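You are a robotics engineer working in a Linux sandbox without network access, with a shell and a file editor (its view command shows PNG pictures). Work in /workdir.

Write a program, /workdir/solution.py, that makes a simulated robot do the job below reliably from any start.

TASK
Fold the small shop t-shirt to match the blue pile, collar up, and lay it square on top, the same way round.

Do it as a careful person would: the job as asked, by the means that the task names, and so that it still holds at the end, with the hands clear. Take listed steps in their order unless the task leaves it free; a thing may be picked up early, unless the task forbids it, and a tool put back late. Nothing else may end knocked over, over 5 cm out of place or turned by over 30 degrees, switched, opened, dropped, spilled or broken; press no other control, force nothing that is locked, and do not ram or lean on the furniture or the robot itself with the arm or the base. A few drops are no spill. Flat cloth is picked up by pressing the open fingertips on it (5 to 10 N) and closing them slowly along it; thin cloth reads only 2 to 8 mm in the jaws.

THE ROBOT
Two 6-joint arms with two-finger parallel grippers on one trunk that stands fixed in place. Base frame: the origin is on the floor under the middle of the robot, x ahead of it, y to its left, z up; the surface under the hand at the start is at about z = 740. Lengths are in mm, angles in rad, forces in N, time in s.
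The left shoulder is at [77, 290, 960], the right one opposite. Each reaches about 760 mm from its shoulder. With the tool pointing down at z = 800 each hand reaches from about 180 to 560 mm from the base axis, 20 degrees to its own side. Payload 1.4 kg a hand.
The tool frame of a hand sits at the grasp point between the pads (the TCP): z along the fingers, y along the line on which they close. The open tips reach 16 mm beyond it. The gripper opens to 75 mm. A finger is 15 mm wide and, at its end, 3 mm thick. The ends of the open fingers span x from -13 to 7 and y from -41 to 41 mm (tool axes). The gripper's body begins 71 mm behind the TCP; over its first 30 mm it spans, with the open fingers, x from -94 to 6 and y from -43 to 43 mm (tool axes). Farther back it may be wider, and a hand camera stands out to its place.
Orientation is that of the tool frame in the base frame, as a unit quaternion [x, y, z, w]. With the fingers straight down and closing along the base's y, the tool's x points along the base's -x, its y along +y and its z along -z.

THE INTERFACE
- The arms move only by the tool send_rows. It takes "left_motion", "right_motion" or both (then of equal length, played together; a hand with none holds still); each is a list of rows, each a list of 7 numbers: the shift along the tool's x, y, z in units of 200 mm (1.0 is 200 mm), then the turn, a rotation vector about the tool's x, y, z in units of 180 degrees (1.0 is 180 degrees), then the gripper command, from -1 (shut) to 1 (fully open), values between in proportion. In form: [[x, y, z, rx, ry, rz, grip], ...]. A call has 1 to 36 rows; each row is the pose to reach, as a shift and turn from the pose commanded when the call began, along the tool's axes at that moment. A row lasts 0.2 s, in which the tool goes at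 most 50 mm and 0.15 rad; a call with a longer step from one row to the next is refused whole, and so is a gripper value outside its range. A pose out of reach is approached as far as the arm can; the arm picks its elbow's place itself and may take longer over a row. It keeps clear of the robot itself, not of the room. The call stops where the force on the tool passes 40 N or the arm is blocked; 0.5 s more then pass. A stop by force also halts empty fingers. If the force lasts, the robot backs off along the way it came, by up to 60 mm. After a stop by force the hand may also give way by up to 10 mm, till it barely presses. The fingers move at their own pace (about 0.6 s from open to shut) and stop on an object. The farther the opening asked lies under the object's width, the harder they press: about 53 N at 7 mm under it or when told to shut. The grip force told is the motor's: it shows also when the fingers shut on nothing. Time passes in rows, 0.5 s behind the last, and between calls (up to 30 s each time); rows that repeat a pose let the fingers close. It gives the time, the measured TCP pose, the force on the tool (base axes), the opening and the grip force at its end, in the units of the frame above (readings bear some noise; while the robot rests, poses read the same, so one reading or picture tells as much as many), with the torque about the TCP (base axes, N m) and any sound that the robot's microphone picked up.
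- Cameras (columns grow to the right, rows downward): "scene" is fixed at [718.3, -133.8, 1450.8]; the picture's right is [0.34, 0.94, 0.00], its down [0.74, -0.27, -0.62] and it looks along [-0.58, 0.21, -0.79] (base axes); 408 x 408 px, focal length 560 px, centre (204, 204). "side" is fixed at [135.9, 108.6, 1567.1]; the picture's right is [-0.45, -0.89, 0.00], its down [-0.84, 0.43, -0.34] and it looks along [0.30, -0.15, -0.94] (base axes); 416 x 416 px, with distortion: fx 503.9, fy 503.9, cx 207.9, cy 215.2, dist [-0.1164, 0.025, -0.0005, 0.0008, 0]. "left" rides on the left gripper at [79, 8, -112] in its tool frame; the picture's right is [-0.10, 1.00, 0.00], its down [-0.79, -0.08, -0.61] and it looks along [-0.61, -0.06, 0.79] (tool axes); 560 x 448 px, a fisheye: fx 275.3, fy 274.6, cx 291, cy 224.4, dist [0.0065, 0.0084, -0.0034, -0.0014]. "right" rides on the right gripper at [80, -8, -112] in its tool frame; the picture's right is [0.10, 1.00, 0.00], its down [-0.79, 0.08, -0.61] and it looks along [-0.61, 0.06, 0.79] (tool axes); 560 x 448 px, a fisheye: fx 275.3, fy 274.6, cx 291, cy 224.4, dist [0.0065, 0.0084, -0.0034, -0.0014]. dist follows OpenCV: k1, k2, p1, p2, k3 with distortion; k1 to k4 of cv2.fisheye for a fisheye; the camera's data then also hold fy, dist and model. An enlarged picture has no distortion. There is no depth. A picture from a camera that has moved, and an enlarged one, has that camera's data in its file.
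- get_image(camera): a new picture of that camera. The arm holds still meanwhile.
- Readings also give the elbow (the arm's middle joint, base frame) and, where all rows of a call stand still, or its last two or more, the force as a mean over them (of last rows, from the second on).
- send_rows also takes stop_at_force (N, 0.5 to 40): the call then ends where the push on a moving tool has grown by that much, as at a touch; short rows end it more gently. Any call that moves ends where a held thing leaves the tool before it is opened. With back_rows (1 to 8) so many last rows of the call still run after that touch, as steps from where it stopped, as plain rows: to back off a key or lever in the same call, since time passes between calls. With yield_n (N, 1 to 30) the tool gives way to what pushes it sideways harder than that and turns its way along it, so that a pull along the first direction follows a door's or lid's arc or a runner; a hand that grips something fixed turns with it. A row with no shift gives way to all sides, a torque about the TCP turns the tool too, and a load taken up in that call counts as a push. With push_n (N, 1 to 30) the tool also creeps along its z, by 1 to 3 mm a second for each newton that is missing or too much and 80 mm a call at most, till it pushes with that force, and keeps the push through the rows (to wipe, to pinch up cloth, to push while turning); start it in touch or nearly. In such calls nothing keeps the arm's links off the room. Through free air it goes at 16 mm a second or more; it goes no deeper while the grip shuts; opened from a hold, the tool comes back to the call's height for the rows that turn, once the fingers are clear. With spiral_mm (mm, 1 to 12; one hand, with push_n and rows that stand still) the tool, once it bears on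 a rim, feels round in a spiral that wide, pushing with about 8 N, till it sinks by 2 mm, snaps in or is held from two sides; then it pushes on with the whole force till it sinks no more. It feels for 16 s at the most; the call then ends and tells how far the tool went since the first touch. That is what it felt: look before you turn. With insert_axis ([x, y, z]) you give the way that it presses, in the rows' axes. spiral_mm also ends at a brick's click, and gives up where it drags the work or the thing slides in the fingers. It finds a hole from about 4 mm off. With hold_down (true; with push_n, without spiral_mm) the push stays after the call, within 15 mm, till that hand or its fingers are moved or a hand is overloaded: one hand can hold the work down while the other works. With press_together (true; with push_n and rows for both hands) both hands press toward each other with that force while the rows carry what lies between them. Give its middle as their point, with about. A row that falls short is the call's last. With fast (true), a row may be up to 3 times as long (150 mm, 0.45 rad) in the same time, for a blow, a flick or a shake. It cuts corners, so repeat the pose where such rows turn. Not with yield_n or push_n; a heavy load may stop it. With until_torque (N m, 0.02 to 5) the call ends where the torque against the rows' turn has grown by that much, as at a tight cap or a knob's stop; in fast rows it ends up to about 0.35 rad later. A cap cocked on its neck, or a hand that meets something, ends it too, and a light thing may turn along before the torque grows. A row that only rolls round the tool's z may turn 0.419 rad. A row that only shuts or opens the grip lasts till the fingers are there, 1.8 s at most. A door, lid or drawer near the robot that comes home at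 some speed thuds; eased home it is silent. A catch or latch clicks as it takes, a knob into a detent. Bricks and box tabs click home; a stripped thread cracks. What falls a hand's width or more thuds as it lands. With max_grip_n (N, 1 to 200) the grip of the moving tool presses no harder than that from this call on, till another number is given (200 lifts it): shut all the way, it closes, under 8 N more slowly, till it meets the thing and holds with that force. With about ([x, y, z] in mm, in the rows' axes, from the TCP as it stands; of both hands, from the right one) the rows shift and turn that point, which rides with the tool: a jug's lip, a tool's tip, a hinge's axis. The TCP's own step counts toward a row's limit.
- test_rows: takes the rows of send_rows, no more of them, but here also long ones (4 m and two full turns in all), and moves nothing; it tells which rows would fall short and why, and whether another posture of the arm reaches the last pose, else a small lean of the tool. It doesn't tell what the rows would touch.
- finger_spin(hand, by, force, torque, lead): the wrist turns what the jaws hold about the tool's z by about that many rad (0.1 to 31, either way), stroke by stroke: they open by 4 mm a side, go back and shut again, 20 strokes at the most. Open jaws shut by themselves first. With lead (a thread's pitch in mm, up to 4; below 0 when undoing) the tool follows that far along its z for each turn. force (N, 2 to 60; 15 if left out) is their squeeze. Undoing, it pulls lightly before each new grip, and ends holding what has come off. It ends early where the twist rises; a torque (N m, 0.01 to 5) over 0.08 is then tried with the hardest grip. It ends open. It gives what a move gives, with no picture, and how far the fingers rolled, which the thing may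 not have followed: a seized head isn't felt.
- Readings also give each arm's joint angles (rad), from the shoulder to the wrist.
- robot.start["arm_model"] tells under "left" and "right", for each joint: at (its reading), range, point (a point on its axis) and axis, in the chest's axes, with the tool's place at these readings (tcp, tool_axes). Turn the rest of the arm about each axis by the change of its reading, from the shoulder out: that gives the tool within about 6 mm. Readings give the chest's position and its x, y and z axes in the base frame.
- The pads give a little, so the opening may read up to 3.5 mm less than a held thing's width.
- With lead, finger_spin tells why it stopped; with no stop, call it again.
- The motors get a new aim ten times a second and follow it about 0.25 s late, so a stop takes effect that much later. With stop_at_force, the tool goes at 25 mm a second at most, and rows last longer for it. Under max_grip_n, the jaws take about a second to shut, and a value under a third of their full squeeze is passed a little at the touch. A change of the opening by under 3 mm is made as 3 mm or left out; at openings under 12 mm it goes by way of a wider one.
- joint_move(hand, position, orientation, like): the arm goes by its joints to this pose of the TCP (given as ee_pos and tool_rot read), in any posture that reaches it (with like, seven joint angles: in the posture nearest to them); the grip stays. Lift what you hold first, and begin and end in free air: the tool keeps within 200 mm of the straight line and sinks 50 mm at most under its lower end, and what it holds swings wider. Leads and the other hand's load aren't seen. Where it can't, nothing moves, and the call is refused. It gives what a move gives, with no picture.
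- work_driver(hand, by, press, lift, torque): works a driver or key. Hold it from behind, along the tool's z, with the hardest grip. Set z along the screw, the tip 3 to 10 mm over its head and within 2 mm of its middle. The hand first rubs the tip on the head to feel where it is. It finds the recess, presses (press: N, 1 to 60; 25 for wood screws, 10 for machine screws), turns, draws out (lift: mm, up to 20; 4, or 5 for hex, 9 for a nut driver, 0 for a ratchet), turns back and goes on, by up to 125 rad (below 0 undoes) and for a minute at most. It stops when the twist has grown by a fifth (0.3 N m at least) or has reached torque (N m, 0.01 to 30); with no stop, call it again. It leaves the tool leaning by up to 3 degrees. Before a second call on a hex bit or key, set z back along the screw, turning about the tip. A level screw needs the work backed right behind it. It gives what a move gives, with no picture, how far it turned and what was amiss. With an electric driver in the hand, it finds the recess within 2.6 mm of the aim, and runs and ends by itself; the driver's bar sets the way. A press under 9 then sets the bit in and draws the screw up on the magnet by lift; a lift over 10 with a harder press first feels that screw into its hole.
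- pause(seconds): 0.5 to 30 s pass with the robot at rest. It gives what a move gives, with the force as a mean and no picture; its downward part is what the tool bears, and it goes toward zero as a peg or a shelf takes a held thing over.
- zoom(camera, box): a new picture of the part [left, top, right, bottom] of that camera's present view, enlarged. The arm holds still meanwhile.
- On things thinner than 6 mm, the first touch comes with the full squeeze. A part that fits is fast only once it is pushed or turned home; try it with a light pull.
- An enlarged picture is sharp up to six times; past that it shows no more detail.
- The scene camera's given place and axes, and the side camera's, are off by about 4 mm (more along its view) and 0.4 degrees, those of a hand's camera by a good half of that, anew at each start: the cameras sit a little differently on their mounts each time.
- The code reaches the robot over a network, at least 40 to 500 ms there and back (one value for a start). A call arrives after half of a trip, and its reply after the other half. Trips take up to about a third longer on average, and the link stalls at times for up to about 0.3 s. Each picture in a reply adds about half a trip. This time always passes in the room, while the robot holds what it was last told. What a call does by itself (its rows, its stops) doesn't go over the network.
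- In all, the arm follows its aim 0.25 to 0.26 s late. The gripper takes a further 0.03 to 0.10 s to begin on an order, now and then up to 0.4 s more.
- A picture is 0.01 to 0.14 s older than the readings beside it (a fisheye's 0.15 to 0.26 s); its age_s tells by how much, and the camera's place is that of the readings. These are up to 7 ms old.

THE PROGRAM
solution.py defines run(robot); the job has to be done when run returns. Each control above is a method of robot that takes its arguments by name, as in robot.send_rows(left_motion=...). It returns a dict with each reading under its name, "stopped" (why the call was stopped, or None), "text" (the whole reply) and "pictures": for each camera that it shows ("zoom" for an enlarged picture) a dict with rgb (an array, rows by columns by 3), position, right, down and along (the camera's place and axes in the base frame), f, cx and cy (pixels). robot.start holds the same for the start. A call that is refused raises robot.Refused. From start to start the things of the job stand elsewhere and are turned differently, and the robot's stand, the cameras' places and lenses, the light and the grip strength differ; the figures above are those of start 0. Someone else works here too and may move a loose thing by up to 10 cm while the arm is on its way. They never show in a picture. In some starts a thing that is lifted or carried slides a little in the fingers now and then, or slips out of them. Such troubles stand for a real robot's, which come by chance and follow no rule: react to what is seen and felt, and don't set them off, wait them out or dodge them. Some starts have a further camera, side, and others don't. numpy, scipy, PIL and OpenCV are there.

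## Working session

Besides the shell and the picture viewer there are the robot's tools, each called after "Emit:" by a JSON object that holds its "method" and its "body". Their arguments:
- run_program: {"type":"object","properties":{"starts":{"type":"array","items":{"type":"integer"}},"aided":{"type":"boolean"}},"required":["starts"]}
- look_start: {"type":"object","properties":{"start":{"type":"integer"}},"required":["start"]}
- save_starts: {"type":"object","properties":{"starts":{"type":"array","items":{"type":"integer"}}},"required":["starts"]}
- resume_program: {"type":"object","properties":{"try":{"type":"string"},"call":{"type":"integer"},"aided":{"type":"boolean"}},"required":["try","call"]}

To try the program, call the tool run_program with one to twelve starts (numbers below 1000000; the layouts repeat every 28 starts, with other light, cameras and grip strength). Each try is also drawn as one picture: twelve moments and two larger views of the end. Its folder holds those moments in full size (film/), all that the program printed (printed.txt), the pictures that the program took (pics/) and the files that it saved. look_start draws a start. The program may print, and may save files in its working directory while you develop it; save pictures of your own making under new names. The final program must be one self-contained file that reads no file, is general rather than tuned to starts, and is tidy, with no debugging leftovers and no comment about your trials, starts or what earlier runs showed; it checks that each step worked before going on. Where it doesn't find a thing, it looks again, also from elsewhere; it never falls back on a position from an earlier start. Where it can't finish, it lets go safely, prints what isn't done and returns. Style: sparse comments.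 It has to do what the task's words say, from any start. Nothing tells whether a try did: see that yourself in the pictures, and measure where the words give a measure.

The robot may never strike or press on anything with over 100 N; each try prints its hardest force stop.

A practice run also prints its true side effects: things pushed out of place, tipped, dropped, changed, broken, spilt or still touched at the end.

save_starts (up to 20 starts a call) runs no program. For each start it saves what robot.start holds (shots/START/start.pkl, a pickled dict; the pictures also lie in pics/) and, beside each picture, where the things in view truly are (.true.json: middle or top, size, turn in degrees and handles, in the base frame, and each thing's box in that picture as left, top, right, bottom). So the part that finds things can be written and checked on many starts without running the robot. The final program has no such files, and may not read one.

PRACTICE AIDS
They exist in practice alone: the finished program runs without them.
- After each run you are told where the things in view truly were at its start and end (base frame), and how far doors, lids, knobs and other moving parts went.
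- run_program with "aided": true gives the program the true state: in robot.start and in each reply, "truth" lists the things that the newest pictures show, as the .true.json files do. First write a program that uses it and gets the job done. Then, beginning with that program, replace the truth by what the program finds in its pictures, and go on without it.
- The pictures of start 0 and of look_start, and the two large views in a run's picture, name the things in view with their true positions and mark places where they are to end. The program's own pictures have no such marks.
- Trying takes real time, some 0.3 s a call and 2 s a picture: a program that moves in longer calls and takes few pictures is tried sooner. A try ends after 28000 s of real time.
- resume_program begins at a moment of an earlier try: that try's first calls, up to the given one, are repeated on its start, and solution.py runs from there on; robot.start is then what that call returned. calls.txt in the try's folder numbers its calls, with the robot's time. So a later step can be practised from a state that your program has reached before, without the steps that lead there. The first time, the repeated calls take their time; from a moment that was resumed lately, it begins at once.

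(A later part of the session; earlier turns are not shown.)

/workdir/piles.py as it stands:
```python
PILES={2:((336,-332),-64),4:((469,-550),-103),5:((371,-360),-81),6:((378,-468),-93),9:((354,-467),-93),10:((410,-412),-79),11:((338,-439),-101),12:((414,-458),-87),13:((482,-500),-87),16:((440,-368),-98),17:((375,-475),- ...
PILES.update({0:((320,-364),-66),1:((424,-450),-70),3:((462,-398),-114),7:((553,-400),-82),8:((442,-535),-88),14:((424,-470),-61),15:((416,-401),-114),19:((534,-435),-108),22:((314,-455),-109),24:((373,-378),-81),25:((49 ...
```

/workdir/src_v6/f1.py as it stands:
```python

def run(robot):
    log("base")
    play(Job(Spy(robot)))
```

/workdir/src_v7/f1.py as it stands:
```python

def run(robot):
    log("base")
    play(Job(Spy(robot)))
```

```bash
cd /workdir && cat src/d_job.py
```

```text
# Half the shirt's outline with the hem's corner folded in, and with the whole side folded in.
TUCKED = np.array([(0, 98), (277, 152), (257, 186), (350, 265), (440, 164), *Shirt.NECK], float)
STRIP = np.array([(0, 100), (250, 105), (470, 105), *Shirt.NECK], float)
FOLDED = (226, 204)
WITH_COLLAR = (244, 215)
PILE_TOP = TABLE + 41
# In the shirt's frame: where it is pinched, and where that spot is laid.
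CORNER = (25, 168), (25, 42)
SLEEVE = (347, 249), (378, -41)
SHOULDER, LANDING, INSET = 459, 60, 22
SWING = (285, 188, 22), (228, 192, 12), (172, 174, 5)
DESCENT = (126, 140, 0), (88, 95, 0), (67, 48, 0)
# The point of the folded shirt that trails right behind the grip in towing, and where on the pile its middle is aimed.
DRAG = np.array([-9.0, 18.0])
AIM = (7, -6)
# Towing: the way still to go, the fingertips' height and their lean.
CLIMB = np.array([(0, 800, 5), (12, 826, 8), (45, 848, 10), (85, 865, 12), (130, 878, 12),
                  (180, 882, 12), (215, 872, 15), (250, 865, 22), (330, 800, 30)], float)


def strip(left, right):
    """The outline of the shirt with both sides folded in, to these distances from its middle."""
    sides = (STRIP[:, 1] > 90)[:, None] * [0, 1]
    return joined(STRIP + sides * (left - 105), STRIP + sides * (right - 105))


def abreast(frame, apart, *points):
    """Paths of both hands, side by side, through points of (u, height over the table, lean[, opening])."""
    return {h: [(frame(u, apart * SIDE[h], TABLE + z), sideways(h, frame.angle, 30, lean), *opening)
                for u, z, lean, *opening in points] for h in HANDS}


class Job:
    """The steps of the job; self.shirt is the frame at the hem's middle, self.packet that of the folded shirt."""

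    def __init__(self, robot):
        self.hands = Hands(robot)
        self.arms = self.hands.arms
        self.mounts = {camera: np.zeros(6) for camera in robot.start["pictures"] if camera not in HANDS}
        self.halves = self.shirt = self.packet = self.size = self.pile = self.mark = None
        self.nearest = self.hem = self.berth = None
        self.tried = 0

    def outline(self):
        return joined(self.halves["left"], self.halves["right"])

    def glance(self, *hands):
        return [self.hands.view(h) for h in hands] + [self.hands.view(*mount) for mount in self.mounts.items()]

    def lookout(self, hand, centre, side=None, height=935):
        arm = self.arms[hand]
        p = at_height(centre, 0) + 150 * toward(90 * SIDE[hand] if side is None else side)
        p = at_height(arm.base, height) + toward(arm.bearing(p)) * np.clip(arm.distance(p), 260, 440)
        yaw = arm.bearing(p) + np.clip(wrap(heading(centre[:2] - p[:2]) - arm.bearing(p)), -105, 105)
        return p, attitude(yaw), 75

    def look(self, centre):
        self.hands.rise(850)
        self.hands.go({h: self.lookout(h, centre) for h in HANDS}, rest=1)
        return self.glance(*HANDS)

    def rest(self, hand):
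        return np.array([320, 430 * SIDE[hand], 930]), attitude(-30 * SIDE[hand]), 75

    def alone(self, hand, goal, rest=0):
        """Move one hand to its goal and the other out of its way."""
        self.hands.rise(830)
        self.hands.go({h: goal if h == hand else self.rest(h) for h in HANDS}, rest=rest)

    def search(self, outline, guess, turns=24):
        """Look for the cloth near its last place, then round it: its rough frame, and the views."""
        centre, views = guess(*(outline.min(0) + outline.max(0)) / 2), []
        for shift in ((0, 0, 0), (-80, 150, 0), (80, -150, 0)):
            views += self.look(centre + shift)
            chart = Map(views, CLOTH, 6, self.pile.place(rectangle(290, 270)))
            frame, score = chart.search(outline, guess.angle + np.arange(-turns, turns + 1, 4))
            if score > 0.4:
                return frame, views
        raise Failed("the shirt is not to be seen")

    def find_shirt(self):
        frame, views = self.search(self.outline(), self.shirt)
        self.shirt = Edges(views, radius=2).fit(self.outline, frame, 20)[0]
        return views

    def find_packet(self):
        frame, views = self.search(rectangle(*FOLDED), self.packet, 40)
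        self.packet, self.size = Edges(views, radius=7, least_slope=-1).fit(rectangle, frame, 20, FOLDED, (20, 20))

    def refit(self, views, shape, frame, spot, within, radius=0, size=()):
        """The frame, and the size parameters of the outline shape(*size), as these views show them round the spot."""
        at = Frame(frame(*spot), frame.angle)
        edges = Edges(views, radius=radius, spot=at.origin, within=within)
        at, size = edges.fit(lambda *s: shape(*s) - spot, at, 20, size, [15] * len(size))
        frame = Frame(at(-spot[0], -spot[1]), at.angle)
        if Map(views, CLOTH + radius, 5).agreement(frame.place(shape(*size)), at.origin, within) < 0.5:
            raise Missed("the shirt is not where it was")
        return frame, size

    def survey(self):
        """Find the shirt and the pile, and calibrate arms and cameras on the shirt's outline."""
        H = self.hands
        views = [H.view(h) for h in HANDS]
        for p, yaw, tilt, roll in (((480, 150, 900), -20, 15, 20), ((400, 300, 950), 90, 0, 0),
                                   ((420, 250, 955), -5, 10, -70), ((300, 400, 930), 20, 0, -60)):
            p = np.array(p) + self.tried * np.array([0, 40, 10])
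            H.go({h: (p * [1, SIDE[h], 1], attitude(yaw * SIDE[h], tilt, roll * SIDE[h]), 20) for h in HANDS}, rest=1)
            views += [H.view(h) for h in HANDS]
        fixed = {camera: H.view(camera) for camera in self.mounts}
        views += fixed.values()
        frame, score = Map(views, CLOTH, 10).search(Shirt(None).outline(), range(-180, 180, 5))
        if score < 0.4:
            raise Missed("no flat shirt is to be seen")
        shirt = calibrate(Shirt(frame), views, self.arms)
        self.mounts = {camera: view.extra for camera, view in fixed.items()}
        self.shirt, self.halves = shirt.frame, dict.fromkeys(HANDS, shirt.half)
        covered = self.shirt.place(self.outline())
        self.pile, score = Map(views, PILE_TOP - 6, 8, covered).search(rectangle(*WITH_COLLAR), range(-90, 90, 6))
        if score < 0.25:
            raise Missed("no pile is to be seen")
        self.nearest = covered[:, 0].min() - 20

    def push_along(self, spots, shift, yaw):
        """Press on the cloth with open fingers, at a spot for each hand, and slide it."""
        H = self.hands

        def pose(hand, t, z):
            p = spots[hand] + shift * t
            return at_height(p, z), self.arms[hand].stance(p, yaw)
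        H.rise(830)
        H.go({h: (*pose(h, 0, 850), 50) if h in spots else self.rest(h) for h in HANDS})
        H.go({h: pose(h, 0, CLOTH + 18) for h in spots})
        H.press(spots, 5)
        shares = np.linspace(0, 1, int(np.linalg.norm(shift) / 45) + 2)[1:]
        H.slide({h: [pose(h, t, CLOTH) for t in shares] for h in spots}, 5)

    def centre(self):
        """Bring the shirt to where both arms reach across it."""
        S, outline = self.shirt, self.outline()
        rim = S.place(np.concatenate([np.linspace(a, b, 8) for a, b in zip(outline, np.roll(outline, 1, 0))]))

        def farthest(shift):
            return max(self.arms[h].distance(S(350, -30 * SIDE[h]) + shift) for h in HANDS)

        def gap(shift):
            return np.linalg.norm(np.maximum(np.abs(self.pile.local(rim + shift[:2])) - [122, 112], 0), axis=1).min()
        if farthest(np.zeros(3)) < 645:
            return
        room = max(rim[:, 0].min() - self.nearest, 0)
        shifts = [np.array([-dx, dy, 0.0]) for dx in (0, room / 2, room) for dy in range(-160, 161, 10)]
        shift = min((s for s in shifts if gap(s) >= min(25, gap(np.zeros(3)))),
                    key=lambda s: max(farthest(s), 600) + 0.15 * np.linalg.norm(s))
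        if np.linalg.norm(shift) < 25:
            return
        lead, other = HANDS if shift[1] > 0 else HANDS[::-1]
        across = 55 * SIDE[lead] + 220 * np.sin(np.radians(S.angle)) * (S.angle * SIDE[lead] < 0)
        self.push_along({lead: S(345, 170 * SIDE[lead]), other: S(125, across)}, shift, -15 * SIDE[lead])
        self.shirt = Frame(S.origin + shift[:2], S.angle)
        self.find_shirt()

    def pinch(self, goals, force):
        H = self.hands
        H.go({h: (at_height(p - 4 * toward(self.arms[h].bearing(p)), TABLE + 20), R) for h, (p, R) in goals.items()})
        H.settle(goals)
        H.press(goals, force)
        H.close(goals)

    def carry(self, paths, speed=120, rest=0):
        self.hands.follow(paths, speed, rest)
        self.hands.check_hold(paths)

    def flip(self, hand, spot, target, apex, swing=0):
        """Pinch the flat shirt at the spot and lay that over onto the target."""
        H, arm, S = self.hands, self.arms[hand], self.shirt
        spot, target = (np.array(p) * [1, SIDE[hand]] for p in (spot, target))
        Ra = arm.stance(S(*spot), S.angle)
        self.alone(hand, (S(*spot, 850), Ra, 36))
        H.go({hand: (S(*spot, TABLE + 45), Ra)}, rest=1)
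        a, b = self.refit([H.view(hand)], self.outline, S, spot, 120)[0](*spot), S(*target)
        if np.linalg.norm(a - S(*spot)) > 35:
            raise Missed("the shirt is not where it was")
        Rb = arm.stance(b, S.angle - swing * SIDE[hand])
        self.pinch({hand: (a, Ra)}, 7)
        clearance = np.clip((arm.distance(b) - 665) / 2, 0, 30)  # far out, the hand's body comes near the table

        def arc(t):
            z = TABLE + 6 + clearance * t + apex * abs(np.sin(np.pi * t)) ** 1.3
            return at_height(a + (b - a) * (1 - np.cos(np.pi * t)) / 2, z), blend(Ra, Rb, t)
        self.carry({hand: [arc(t) for t in np.arange(1, 9) / 8]})
        p = H.aim(hand)[0]
        away = p + 25 * unit(b - a) + 8 * UP
        H.follow({hand: [(p, Rb, 40), (p + 8 * UP, Rb), (away, Rb), (at_height(away, 835), Rb)]}, 120)

    def confirm(self, hand, shape, along):
        """Check that the shirt's side, this far from the hem, now has the shape."""
        former, self.halves[hand] = self.halves[hand], shape
        chart = Map(self.find_shirt(), CLOTH + 2, 5)
        if chart.agreement(self.shirt.place(self.outline()), self.shirt(along, 105 * SIDE[hand]), 90) < 0.4:
            self.halves[hand] = former
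            raise Missed("the fold did not stay")

    def fold_corner(self, hand):
        self.flip(hand, *CORNER, 45)
        self.confirm(hand, TUCKED, 40)

    def fold_sleeve(self, hand):
        self.flip(hand, *SLEEVE, 110, 25)
        self.confirm(hand, STRIP, 350)

    def draw_near(self):
        """Slide the upper half toward the robot till both hands reach the shoulders from above."""
        self.hem = self.shirt.origin
        for _ in range(3):
            S = self.shirt

            def farthest(shift):
                return max(self.arms[h].distance(S(446, 84 * SIDE[h]) + shift) for h in HANDS)
            if farthest(np.zeros(3)) < 530:
                return
            shifts = [-length * toward(S.angle) for length in range(30, 260, 10)]
            shift = min(shifts, key=lambda s: max(farthest(s), 512) + 0.2 * np.linalg.norm(s))
            spot = S(max(225, 290 - S.origin[0] - shift[0]), 0)
            self.push_along({"right": spot}, shift, self.arms["right"].bearing(spot + shift / 2))
            self.shirt = Frame(S.origin + shift[:2], S.angle)
            self.find_shoulders()
        raise Failed("the shoulders stay out of reach")

    def find_shoulders(self):
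        self.shirt = self.refit(self.look(self.shirt(400, 0)), strip, self.shirt, (420, 0), 170, 2, (105, 105))[0]

    def fold_down(self):
        """Lift the shoulders and lay them over onto the hem."""
        H, S = self.hands, self.shirt
        H.rise(850)
        H.follow({h: [(S(430, 160 * SIDE[h], 880), sideways(h, S.angle, 30, 10), 64),
                      (S(455, 82 * SIDE[h], 800), sideways(h, S.angle, 35))] for h in HANDS}, rest=1)
        S, widths = self.refit([H.view(h) for h in HANDS], strip, S, (446, 0), 160, 2, (105, 105))
        self.pinch({h: (S(SHOULDER, (width - INSET) * SIDE[h]), sideways(h, S.angle, 35))
                    for h, width in zip(HANDS, widths)}, 8)
        apart, ahead = widths.mean() - INSET + 2, heading(S(446, 0)[:2] - self.hem)
        F = Frame(self.hem + toward(ahead)[:2] * max(0, 262 + 1.8 * abs(ahead) - self.hem[0]), ahead)
        u = F.local(S(SHOULDER, 0))[0]
        try:
            self.carry(abreast(F, apart, (u + 5, 60, 15), (max(u + 20, (u + 320) / 2), 150, 25),
                               (332, 228, 35), (335, 178, 30)), rest=1)
            F = self.find_hem(F)
            self.carry(abreast(F, apart, *SWING), rest=1)
            F = self.find_hem(F)
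            F = Frame(F(0, -6), F.angle)  # towing will shift the top layer the other way
            self.carry(abreast(F, apart, *DESCENT, (LANDING, 18, 0)), rest=1)
        except Missed:
            H.follow(abreast(S, apart, (SHOULDER - 40, 140, 15), (SHOULDER, 15, 0)), 120)
            raise
        self.packet = Frame(F(116, 0), F.angle + 180)
        self.let_go(F, apart)

    def find_hem(self, guess):
        return self.refit(self.glance(*HANDS), strip, guess, (0, 0), 170, 2, (105, 105))[0]

    def let_go(self, F, apart):
        """Draw the fingers out of the shoulders, feel that they are empty, and stroke the collar flat."""
        H = self.hands
        for _ in range(3):
            H.follow(abreast(F, apart, (LANDING, 18, 0, 30)), rest=2)
            H.follow(abreast(F, apart + 32, (LANDING, 85, 0)), 100, rest=3)
            H.follow(abreast(F, apart + 32, (LANDING, 85, 0, 0)), rest=2)
            if max(map(H.width, HANDS)) < EMPTY:
                break
            H.follow(abreast(F, apart, (LANDING, 18, 0)), 100)
        else:
            raise Failed("the cloth clings to the fingers")
        H.follow(abreast(F, apart + 5, (115, 80, 10), (115, 46, 10)), 120)
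        H.settle(HANDS)
        H.follow(abreast(F, apart + 8, (20, 46, 10), (-12, 49, -3), (-12, 110, -10)), 120)

    def pile_views(self):
        views = []
        for side in np.array([110, 180, -90]) - 25 * self.tried:
            self.alone("right", self.lookout("right", self.pile(0, 0), side, 930), rest=1)
            views.append(self.hands.view("right"))
        return views

    def find_pile(self):
        """The pile's frame; its print lies toward the fold, away from the collar."""
        views = self.pile_views()
        chart = Map(views, PILE_TOP - 6, 6, self.packet.place(rectangle(290, 270)))
        frame, score = chart.search(rectangle(*WITH_COLLAR), range(-90, 90, 4))
        edges = Edges(views, PILE_TOP - 15, 6, 0.2)
        frame = edges.fit(rectangle, frame, 30, FOLDED, (3, 3))[0]
        mark = print_place(views, frame, PILE_TOP - 2)
        if score < 0.3 or mark is None:
            raise Missed("the pile is not to be seen")
        upright = Frame(frame.origin, frame.angle + 90 * round(wrap(heading(-mark)) / 90))
        self.pile = edges.fit(rectangle, upright, 30, FOLDED, (3, 3))[0]
        self.mark = self.pile.local(frame.place(mark))

    def tow(self, start, grip):
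        """The frames that the packet passes when towed by the grip from start onto the pile, and that way's cost."""
        P, t, trail = Frame(self.pile(*AIM), self.pile.angle), np.linspace(0, 1, 21), unit(DRAG - grip)
        axle = grip + 132 * trail
        span = np.linalg.norm(P(*axle) - start(*axle))
        knots = np.array([start(*axle), start(*axle - 0.3 * span * trail),
                          P(*axle + 0.35 * span * trail), P(*axle)])[:, :2]
        axles = np.c_[(1 - t) ** 3, 3 * t * (1 - t) ** 2, 3 * t * t * (1 - t), t ** 3] @ knots
        tangents = np.c_[(1 - t) ** 2, 2 * t * (1 - t), t * t] @ np.diff(knots, axis=0)
        angles = wrap(heading(tangents.T) + 180 - heading(trail))
        way = [Frame(Frame(p, angle)(*-axle), angle) for p, angle in zip(axles, angles)]
        bend = np.abs(np.diff(angles)) / np.linalg.norm(np.diff(axles, axis=0), axis=1)
        near = [F.place(rectangle(*self.size))[:, 0].min() for F in way]
        over = min(self.nearest, near[-1] - 15) - min(near)
        far = max(self.arms["right"].distance(F(*grip)) for F in way) - 540
        return way, (np.max(bend * (1 + t[1:])) / 0.3) ** 2 + (max(over, 0) / 15) ** 2 + (max(far, 0) / 15) ** 2

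    def towing_spot(self, start):
        """The cost of towing the packet from start, and where along its side it is then best taken."""
        return min((self.tow(start, np.array([u, -68]))[1] + ((u + 20) / 60) ** 2, u) for u in range(-55, 21, 15))

    def choose_berth(self, here):
        """The place, not far from here, from which the packet is best towed onto the pile."""
        def cost(F):
            awkward = max(370 - F.origin[0], self.arms["right"].distance(F(0, -100)) - 485, 0)
            return self.towing_spot(F)[0] + (awkward / 45) ** 2 + (np.linalg.norm(F.origin - here) / 500) ** 2
        return min((Frame(self.pile(u, v), self.pile.angle + angle)
                    for u in range(-120, 241, 30) for v in (320, 360, 400) for angle in (-24, -12, 0)), key=cost)

    def turn_round(self):
        """Press on the packet with both hands and turn it, stroke by stroke, till it is set to be towed to the pile."""
        H = self.hands
        self.find_packet()
        if np.abs(self.size - FOLDED).max() > 45:
            raise Failed("the folded shirt has the wrong size")
        y = max(self.pile.origin[1] + 430, -60)
        self.berth = self.choose_berth((420, y))
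        stage = Frame((np.clip(self.berth.origin[0], 400, 450), y), self.berth.angle)
        for _ in range(7):
            K = self.packet
            missing = wrap(stage.angle - K.angle)
            if abs(missing) < 14 and K.origin[0] > 360:
                return
            strokes = np.ceil(abs(missing) / 64)
            by = missing / strokes + np.clip(missing / 4, -8, 8)
            shift = stage(0, 0) - K(0, 0)
            shift = unit(shift) * min(np.linalg.norm(shift), 45)
            radius = min((self.size / 2 - 34) / np.abs(toward(90 - by / 2 - K.angle)[:2]).clip(0.01))

            def pose(hand, t, z):
                a = 90 + by * (t - 0.5)
                p = K(0, 0) + shift * t + SIDE[hand] * (radius + 5 * min(1, 3 * t)) * toward(a)
                return at_height(p, z), attitude(a - 90, (p[0] - 385) / 10, lean=-15 * SIDE[hand])
            H.follow({h: [(*pose(h, 0, 850), 0), pose(h, 0, TABLE + 28)] for h in HANDS})
            H.settle(HANDS)
            H.press(HANDS, 10, deepest=27)
            H.slide({h: [pose(h, t, CLOTH) for t in np.arange(1, 6) / 5] for h in HANDS}, 10, 31)
            self.packet = Frame(K(0, 0) + shift, K.angle + missing / strokes)
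            self.find_packet()
        raise Failed("the folded shirt does not turn")

    def draw_up(self):
        """Slide the packet to its berth, if towing it from where it lies would be worse."""
        K = self.packet
        shift = self.berth(0, 0) - K(0, 0)
        if self.towing_spot(K)[0] > self.towing_spot(Frame(self.berth.origin, K.angle))[0] + 0.25:
            spot = K(0, 0) + 25 * unit(shift)
            self.push_along({"right": spot}, shift, self.arms["right"].bearing(spot + shift / 2))
            self.packet = Frame(self.berth.origin, K.angle)
            self.find_packet()

    def scoop(self, hand):
        """Slip one finger under the packet's right side and shut the other on it; returns the grip in its frame."""
        H, spot = self.hands, self.towing_spot(self.packet)[1]

        def before(z):
            p = self.packet(spot, -self.size[1] / 2 - 10, TABLE + z)
            R = attitude(self.packet.angle + 4, max(self.arms[hand].distance(p) - 440, 0) / 6, lean=33)
            return p + 25.5 * R[:, 1], R, 48

        def far_side():
            return Edges(self.glance("left"), radius=7).reach(Frame(K.origin, K.angle + 90), 60, 170)
        self.alone(hand, before(110))
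        H.go({hand: before(50)}, rest=1)
        self.packet, self.size = self.refit([H.view(hand)], rectangle, self.packet, (-30, -100), 170, 7, self.size)
        K = self.packet
        lay = far_side()
        H.go({hand: before(12)})
        H.settle([hand])
        H.press([hand], 6, 10)
        H.send({hand: [(H.shifted(hand, max(H.give(hand) - 12, 0) * UP), 48)]})
        H.skim(hand, toward(K.angle + 90), 22)
        H.close([hand], -9 * UP, least=5.2)
        pushed = far_side()
        return K.local(H.tip(hand)[0]) - [0, 0 if None in (lay, pushed) else pushed - lay]

    def stack(self):
        """Take the packet by its side and draw it up onto the pile."""
        H, hand, arm = self.hands, "right", self.arms["right"]
        grip = self.scoop(hand)
        P, way = self.pile, self.tow(self.packet, grip)[0]
        places = np.array([F(*grip) for F in way])
        left = np.r_[np.cumsum(np.linalg.norm(np.diff(places, axis=0), axis=1)[::-1])[::-1], 0]

        def pose(back):
            z, lean = (np.interp(back, CLIMB[:, 0], column) for column in CLIMB.T[1:])
            x, y, angle = (np.interp(-back, -left, column) for column in (*places.T[:2], [F.angle for F in way]))
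            return arm.easy(np.array([x, y, z]), angle, lean)
        self.carry({hand: [pose(back) for back in (*np.arange(left[0] - 15, 270, -50), 250)]}, rest=1)
        for back in CLIMB[-3::-1, 0]:
            H.creep(hand, *pose(back))
        H.settle([hand])
        H.check_hold([hand])
        away = H.tip(hand)[0] + 50 * toward(P.angle - 90)
        H.send({hand: [(H.command[hand], 30)] * 2})
        H.follow({hand: [arm.easy(away, P.angle), (*arm.easy(away + 90 * UP, P.angle), 50)]}, 100)

    def check_pile(self):
        """The heap must be no wider than the pile was, and the print on top must lie over the pile's."""
        views = self.pile_views()
        edges = Edges(views, PILE_TOP, 12, 0.2)
        for quarter in range(4):
            half = WITH_COLLAR[quarter % 2] / 2
            border = edges.reach(Frame(self.pile.origin, self.pile.angle + 90 * quarter), half - 30, half + 150)
            if border is not None and border > half + 25:
                raise Missed("the shirt does not lie square on the pile")
        mark = print_place(views, self.pile, PILE_TOP + 25)
        if mark is None or np.linalg.norm(mark - self.mark) > 50:
            raise Missed("the shirt's print does not lie over the pile's")

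    def clear(self):
        """Set down what is held, let go and lift both hands."""
        H = self.hands
        for hand in HANDS:
            p, R = H.aim(hand)
            if H.opening[hand] == 0 and H.width(hand) > EMPTY and p[2] > PILE_TOP + 25:
                H.go({hand: (at_height(p, PILE_TOP + 25), R)}, 100)
        H.send({h: [(H.command[h], max(H.opening[h], 40))] * 3 for h in HANDS})
        H.rise(880)
        for hand in HANDS:
            H.reset(hand)

    def steps(self):
        """Each step's name, the step, and how to get its bearings again after a miss."""
        sides = [(f"fold the {hand} {part} in", partial(step, hand), self.find_shirt)
                 for hand in HANDS[::-1] for part, step in (("side", self.fold_corner), ("sleeve", self.fold_sleeve))]
        return [("find the shirt and the pile", self.survey, None),
                ("bring the shirt into reach", self.centre, self.find_shirt),
                *sides,
                ("draw the shoulders near", self.draw_near, self.find_shirt),
                ("fold the shirt in half", self.fold_down, self.find_shoulders),
                ("find the pile's collar", self.find_pile, None),
                ("turn the shirt round", self.turn_round, None),
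                ("draw the shirt up to the pile", self.draw_up, self.find_packet),
                ("find the pile again", self.find_pile, None),
                ("lay the shirt on the pile", self.stack, self.find_packet),
                ("see that it lies square", self.check_pile, None)]

    def attempt(self, step, recover):
        for self.tried in range(3):
            try:
                if self.tried:
                    self.clear()
                    if recover:
                        recover()
                return step()
            except (Missed, self.hands.robot.Refused) as miss:
                reason = miss
        raise Failed(reason)
```

```bash
cd /workdir && python3 pair.py 076 packet end; cat pair.py; cat judge.py; ls runs/076_start645
```

```text
# pair.py RUN stageA stageB
import sys,os,cv2,numpy as np
ims=[]
for s in sys.argv[2:]:
    os.system(f'python3 st.py {sys.argv[1]} {s}'); ims.append(cv2.imread('v/t.png'))
t=[]
for k in range(12):
    i,j=divmod(k,4)
    for x in ims:
        h,w=x.shape[0]//3,x.shape[1]//4; t.append(cv2.resize(x[i*h:(i+1)*h,j*w:(j+1)*w],(280,290),interpolation=cv2.INTER_AREA))
cv2.imwrite('v/t.png',np.vstack([np.hstack(t[i:i+6]) for i in range(0,len(t),6)]))
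# judge.py RUN [starts]: rectified last views of an unaided run
from ov import *
import json
from piles import PILES
run=sys.argv[1]; ims=[]
for d in sorted(glob.glob(f'/workdir/runs/{run}_*')):
    n=d.split('start')[1]
    if sys.argv[2:] and n not in sys.argv[2:]: continue
    fs=sorted(glob.glob(d+'/pics/*_right.png'),key=lambda f:int(os.path.basename(f).split('_')[0]))[-3:]
    c,y=PILES[int(n)%28]; F=Frame(c,y+90)
    for f in fs:
        p=json.load(open(f[:-3]+'json')); p['rgb']=cv2.imread(f)[:,:,::-1].copy(); v=View(p)
        ims.append(label(orth([v],F,800,(-175,175,-175,175),1.1,0),n))
sheet(ims,6)
calls.txt
film
film.png
log.txt
pics
printed.txt
rec.pkl
solution.py
start.pkl
state0.pkl
state1.pkl
state10.pkl
state11.pkl
state12.pkl
state2.pkl
state3.pkl
state4.pkl
state5.pkl
state6.pkl
state7.pkl
state8.pkl
state9.5.pkl
state9.pkl
```

View /workdir/v/t.png

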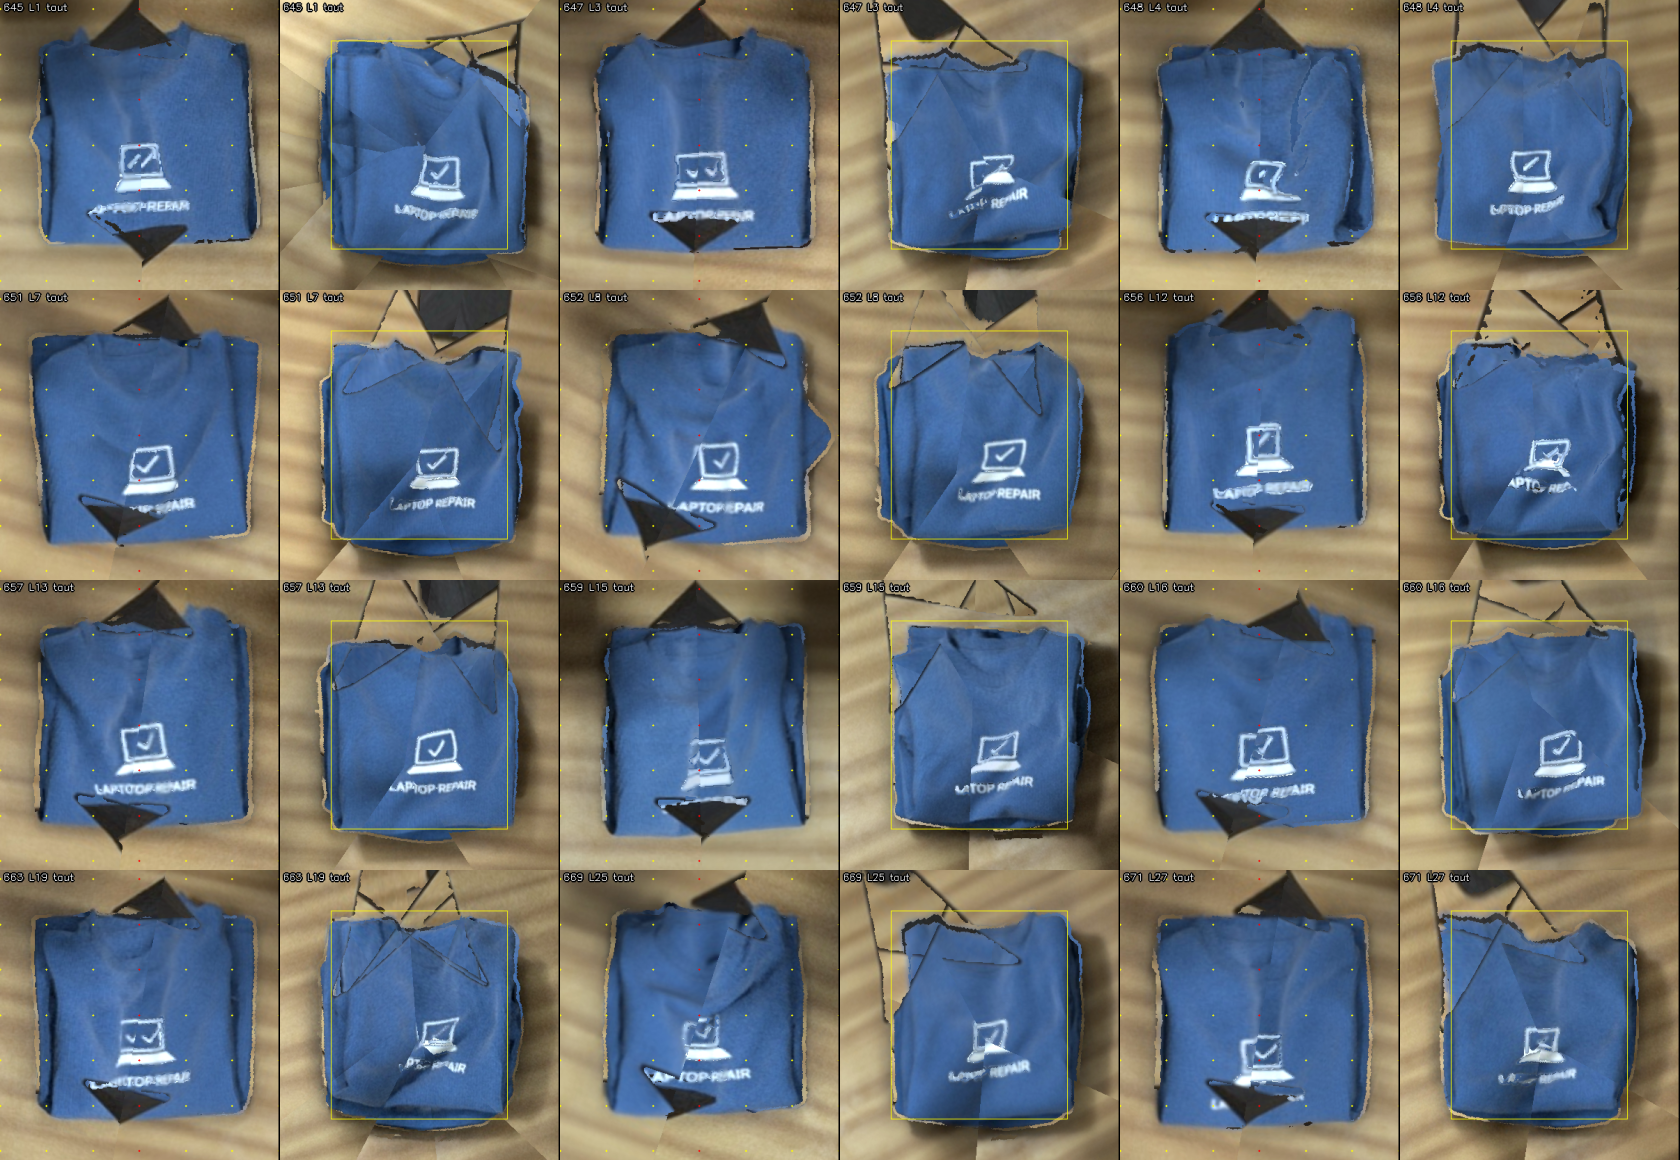

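```bash
cd /workdir && python3 st.py 076 end; cp v/t.png v/t_end.png; cat runs/076_start645/printed.txt | tail -20; cat runs/076_start663/printed.txt | tail; cat src/dbg.py; cat src/f1.py; cat st.py
```

```text
import os, pickle, time, traceback
np.set_printoptions(precision=1, suppress=True, linewidth=170)
T0 = time.time(); LOGF = open("log.txt", "w"); REC = []; TAG = ["start"]
def log(*a): print(*a, file=LOGF, flush=True)
def variant():
    if "VAR" in os.environ: return int(os.environ["VAR"])
    return int(os.path.basename(os.getcwd())[:3]) - int(open("/workdir/base.txt").read())
def start_number(): return int(os.getcwd().split("start")[1]) if "start" in os.getcwd() else 0
class Spy:
    def __init__(s, r): s.r = r; s.start = r.start; s.Refused = r.Refused; s.n = 0; s.truth = {}; s.note(r.start)
    def note(s, o):
        for t in o.get("truth") or []:
            s.truth["shirt" if "small" in t["name"] else "pile%d" % (t["centre"][2] > 760)] = t
    def __getattr__(s, name):
        def call(**k):
            o = getattr(s.r, name)(**k); s.n += 1
            if o.get("pictures"): s.note(o)
            if o.get("stopped"): log("  !!", s.n, o["stopped"][:200])
            ex = [l for l in o["text"].split("\n") if l and not l.startswith(("left_", "right_", "time_s", "chest", "stopped", "taken", "pictures", "stops so far")) and "joints allow" not in l]
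            if ex and name != "get_image": log("  >>", s.n, ex)
            return o
        return call
def fr(F): return None if F is None else f"({F.origin[0]:.0f},{F.origin[1]:.0f})@{F.angle:.1f}"
def show(H, tag, hs=HANDS):
    for h in hs:
        p, R = H.tip(h); g, G = H.aim(h); c = H.arms[h].tip(H.command[h])[0]
        log(f"  {tag} #{H.robot.n} t={H.state['time_s']:.0f}/{time.time()-T0:.0f} {h[0]} tip={p.round()} err={(p-g).round()} cmd={(c-p).round()} rerr={np.degrees(turn_between(G,R)).round()} F={np.array(H.state[h+'_contact_force']).round()} w={H.width(h)}")
def after(cls, name, f):
    old = getattr(cls, name)
    def new(s, *a, **k):
        try: r = old(s, *a, **k)
        except Exception as e: f(s, e, *a); raise
        f(s, r, *a); return r
    setattr(cls, name, new)
def _view(H, v, cam, *_):
    if isinstance(v, Exception): return
    REC.append(dict(tag=TAG[0], cam=cam, picture={**v.picture, "rgb": cv2.imencode(".jpg", v.picture["rgb"], [1, 95])[1]}, view=v, n=H.robot.n, truth=dict(H.robot.truth)))
def dump():
    pickle.dump([{**{k: x for k, x in r.items() if k != "view"}, "position": r["view"].position, "axes": r["view"].axes} for r in REC], open("rec.pkl", "wb"))
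after(Hands, "view", _view)
after(Hands, "press", lambda H, r, hs, *a: show(H, f"press {r or ''}", hs))
after(Job, "clear", lambda J, r: log("  CLEAR", r or ""))
after(Hands, "creep", lambda H, r, h, *a: log("  creep", (H.tip(h)[0] - H.aim(h)[0]).round(), r or ""))
_mi = Missed.__init__
def _init(s, *a): _mi(s, *a); log("  MISSED", str(a[0])[:120])
Missed.__init__ = _init
after(Hands, "settle", lambda H, r, hs, *a: TAG[0] == "11" and show(H, "settle", hs))
after(Hands, "close", lambda H, r, hs, *a: show(H, f"close {r or ''}", hs))
after(Hands, "slide", lambda H, r, p, *a: log("  slide", [(p[h][-1][0][:2].round(), (H.aim(h)[0] - p[h][-1][0])[:2].round()) for h in p]))
after(Job, "carry", lambda J, r, p, *a: show(J.hands, "carry", p))
after(Job, "refit", lambda J, r, v, o, F, spot, *a: log(f"  refit pic{len(REC)}", spot, F(*spot)[:2].round(), "->", r if isinstance(r, Exception) else f"{F.local(r[0](*spot)).round()-spot} {r[0].angle-F.angle:.1f} {r[1].round()}"))
after(Map, "agreement", lambda M, r, *a: log(f"  agree {r:.2f}"))
after(Map, "search", lambda M, r, *a: log(f"  search {fr(r[0])} {r[1]:.2f}"))
after(Job, "find_packet", lambda J, r: log(f"  packet pic{len(REC)}", fr(J.packet), J.size))
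_leg = Hands.leg
def leg(arm, start, tip, R, opening=None):
    s = arm.strain(np.array(tip, float), R)
    if s > 6: log("  strain", round(s, 1), np.array(tip).round(), "q", np.degrees(arm.solve(np.array(tip, float), R)).round())
    return _leg(arm, start, tip, R, opening)
Hands.leg = staticmethod(leg)
def save_state(J, k):
    pickle.dump(dict(n=J.hands.robot.n, err={h: J.arms[h].error for h in HANDS}, hands={a: getattr(J.hands, a) for a in ("command", "goal", "opening")},
                     job={a: (("F", x.origin, x.angle) if isinstance(x, Frame) else x) for a, x in J.__dict__.items() if a not in ("hands", "arms")}), open(f"state{k}.pkl", "wb"))
    if k == 0: pickle.dump(J.hands.robot.start, open("start.pkl", "wb"))
def load_state(robot, run, k):
    spy = Spy(robot); spy.start = {**pickle.load(open(f"/workdir/runs/{run}/start.pkl", "rb")), **{a: x for a, x in robot.start.items() if a != "pictures"}}
    J = Job(spy); d = pickle.load(open(f"/workdir/runs/{run}/state{k}.pkl", "rb"))
    for h in HANDS: J.arms[h].error = d["err"][h]
    J.hands.__dict__.update(d["hands"])
    J.__dict__.update({a: Frame(*x[1:]) if isinstance(x, tuple) and x[0] == "F" else x for a, x in d["job"].items()})
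    return J
def play(J, first=0, last=99):
    for k, (name, step, recover) in zip([*range(10), 9.5, 10, 11, 12], J.steps()):
        if not first <= k <= last: continue
        TAG[0] = f"{k}"; log(f"== {k} {name}")
        try: J.attempt(step, recover)
        except Exception as e:
            log("FAILED", traceback.format_exc()[-400:]); print("failed", name, repr(e))
            if k == 12 and "shirt" in J.hands.robot.truth: log("   FINAL", final(J.hands.robot.truth)); save_state(J, k); dump(); return
            TAG[0] = "fail"; J.glance(*HANDS); J.clear(); J.look(J.hands.tip("left")[0] * [1, 0, 1]); dump(); return
        log(f"-- {k} call {J.hands.robot.n} t={J.hands.state['time_s']:.0f}/{time.time()-T0:.0f} pics {len(REC)} shirt", fr(J.shirt), "packet", fr(J.packet), "pile", fr(J.pile))
        t = J.hands.robot.truth.get("shirt")
        if t and 3 <= k <= 5: log("   truth", t["top_z"], J.shirt.local(np.array(t["own_corners"] + [t["neck"]])).round().ravel())
        if t and k == 12: log("   FINAL", final(J.hands.robot.truth))
        save_state(J, k); dump()
def measure(t):
    """Truth of a folded shirt in its own frame."""
    c = np.array(t["corners"])[:, :2]; neck = np.array(t["neck"][:2]); mid = c.mean(0)
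    m = (c + np.roll(c, -1, 0)) / 2; k = np.linalg.norm(m - neck, axis=1).argmin()
    a = heading(m[k] - m[k - 2]); F = Frame(mid, a)
    return F, f"true {fr(F)} size {np.linalg.norm(m[k]-m[k-2]):.0f}x{np.linalg.norm(m[k-1]-m[k-3]):.0f} neck {F.local(neck).round()} hem {F.local(np.array(t['own_corners'])[:2]).round().ravel()} z {t['centre'][2]:.0f} top {t['top_z']:.0f}"
after(Job, "find_packet", lambda J, r: "shirt" in J.hands.robot.truth and log("  ", measure(J.hands.robot.truth["shirt"])[1]))

def final(tr):
    t, p = tr["shirt"], tr["pile1"]; P = Frame(p["centre"], p["yaw"] + 90); F, txt = measure(t); c = P.local(np.array(t["corners"]))
    return f"pile {fr(P)} off {P.local(F.origin).round()} turn {wrap(F.angle - P.angle):.0f} u {c[:,0].min():.0f}..{c[:,0].max():.0f} v {c[:,1].min():.0f}..{c[:,1].max():.0f} {txt}"

after(Job, "scoop", lambda J, r, *a: log("  grip", r if isinstance(r, Exception) else r.round(), "size", J.size, "before", measure(J.hands.robot.truth["shirt"])[1] if "shirt" in J.hands.robot.truth else ""))
after(Edges, "reach", lambda E, r, *a: log("  reach", r if r is None else round(r)))
_pp = print_place
def print_place(*a):
    r = _pp(*a); log("  print", r); return r

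after(Job, "let_go", lambda J, r, *a: log("  let go", r or ""))
after(Job, "choose_berth", lambda J, r, *a: log("  berth", fr(r), J.towing_spot(r)))
after(Hands, "skim", lambda H, r, h, *a: show(H, f"skim {r or ''}", [h]))
after(Hands, "send", lambda H, r, rows: TAG[0] == "9" and max(H.give(h) for h in rows) > 14 and len(rows) == 2 and log("    st", *[f"{h[0]} {H.tip(h)[0].round().astype(int)} g{H.give(h):.0f} F{np.array(H.state[h+'_contact_force']).round().astype(int)}" for h in HANDS]))

def run(robot):
    log("taut")
    play(Job(Spy(robot)))
# st.py RUN stage [starts]: overhead mosaics of a stage for all starts of a run
from ov import *
run,stage=sys.argv[1:3]; ims=[]; cols=4
for d in sorted(glob.glob(f'/workdir/runs/{run}_*')):
    n=d.split('start')[1]
    if sys.argv[3:] and n not in sys.argv[3:]: continue
    R=pickle.load(open(d+'/rec.pkl','rb')); name=os.path.basename(d)
    def of(tag): return [r for r in R if r['tag']==str(tag)]
    def hands(rs): return [load(r) for r in rs if r['cam'] in HANDS]
    try:
      if stage=='strip':
        im=orth(hands(of(5))[-2:],state(name,5)['shirt'],748,(-25,525,-140,140),1.0); cols=6
      elif stage=='side':
        im=orth(hands(of(3))[-1:],state(name,3)['shirt'],748,(-25,525,-140,140),1.0); cols=6
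      elif stage=='packet':
        im=orth(hands(of(9))[:2],state(name,7)['packet'],760,(-160,160,-150,150),.8)
      elif stage=='turned':
        im=orth(hands(of(9))[-2:],state(name,9)['packet'],760,(-160,160,-150,150),.8)
      elif stage[:3]=='end':
        p=R[-1]['truth']['pile1'] if 'pile1' in R[-1]['truth'] else None
        F=Frame(p['centre'],p['yaw']+90) if p else state(name,8)['pile']
        im=orth(hands(of(stage[3:] or 12)),F,795,(-170,170,-170,170),.85,0)
        cv2.rectangle(im,(int((170-107.5)/.85),int((170-122)/.85)),(int((170+107.5)/.85),int((170+122)/.85)),(0,255,255),1)
      else:
        tag,k=stage.split(':'); im=raw(of(tag)[int(k)],330)
    except Exception as e: print(n,repr(e)); im=np.zeros((50,50,3),np.uint8)
    ims.append(label(im,f'{n} L{int(n)%28} '+open(d+'/log.txt').readline().strip()[:40]))
sheet(ims,cols)
```

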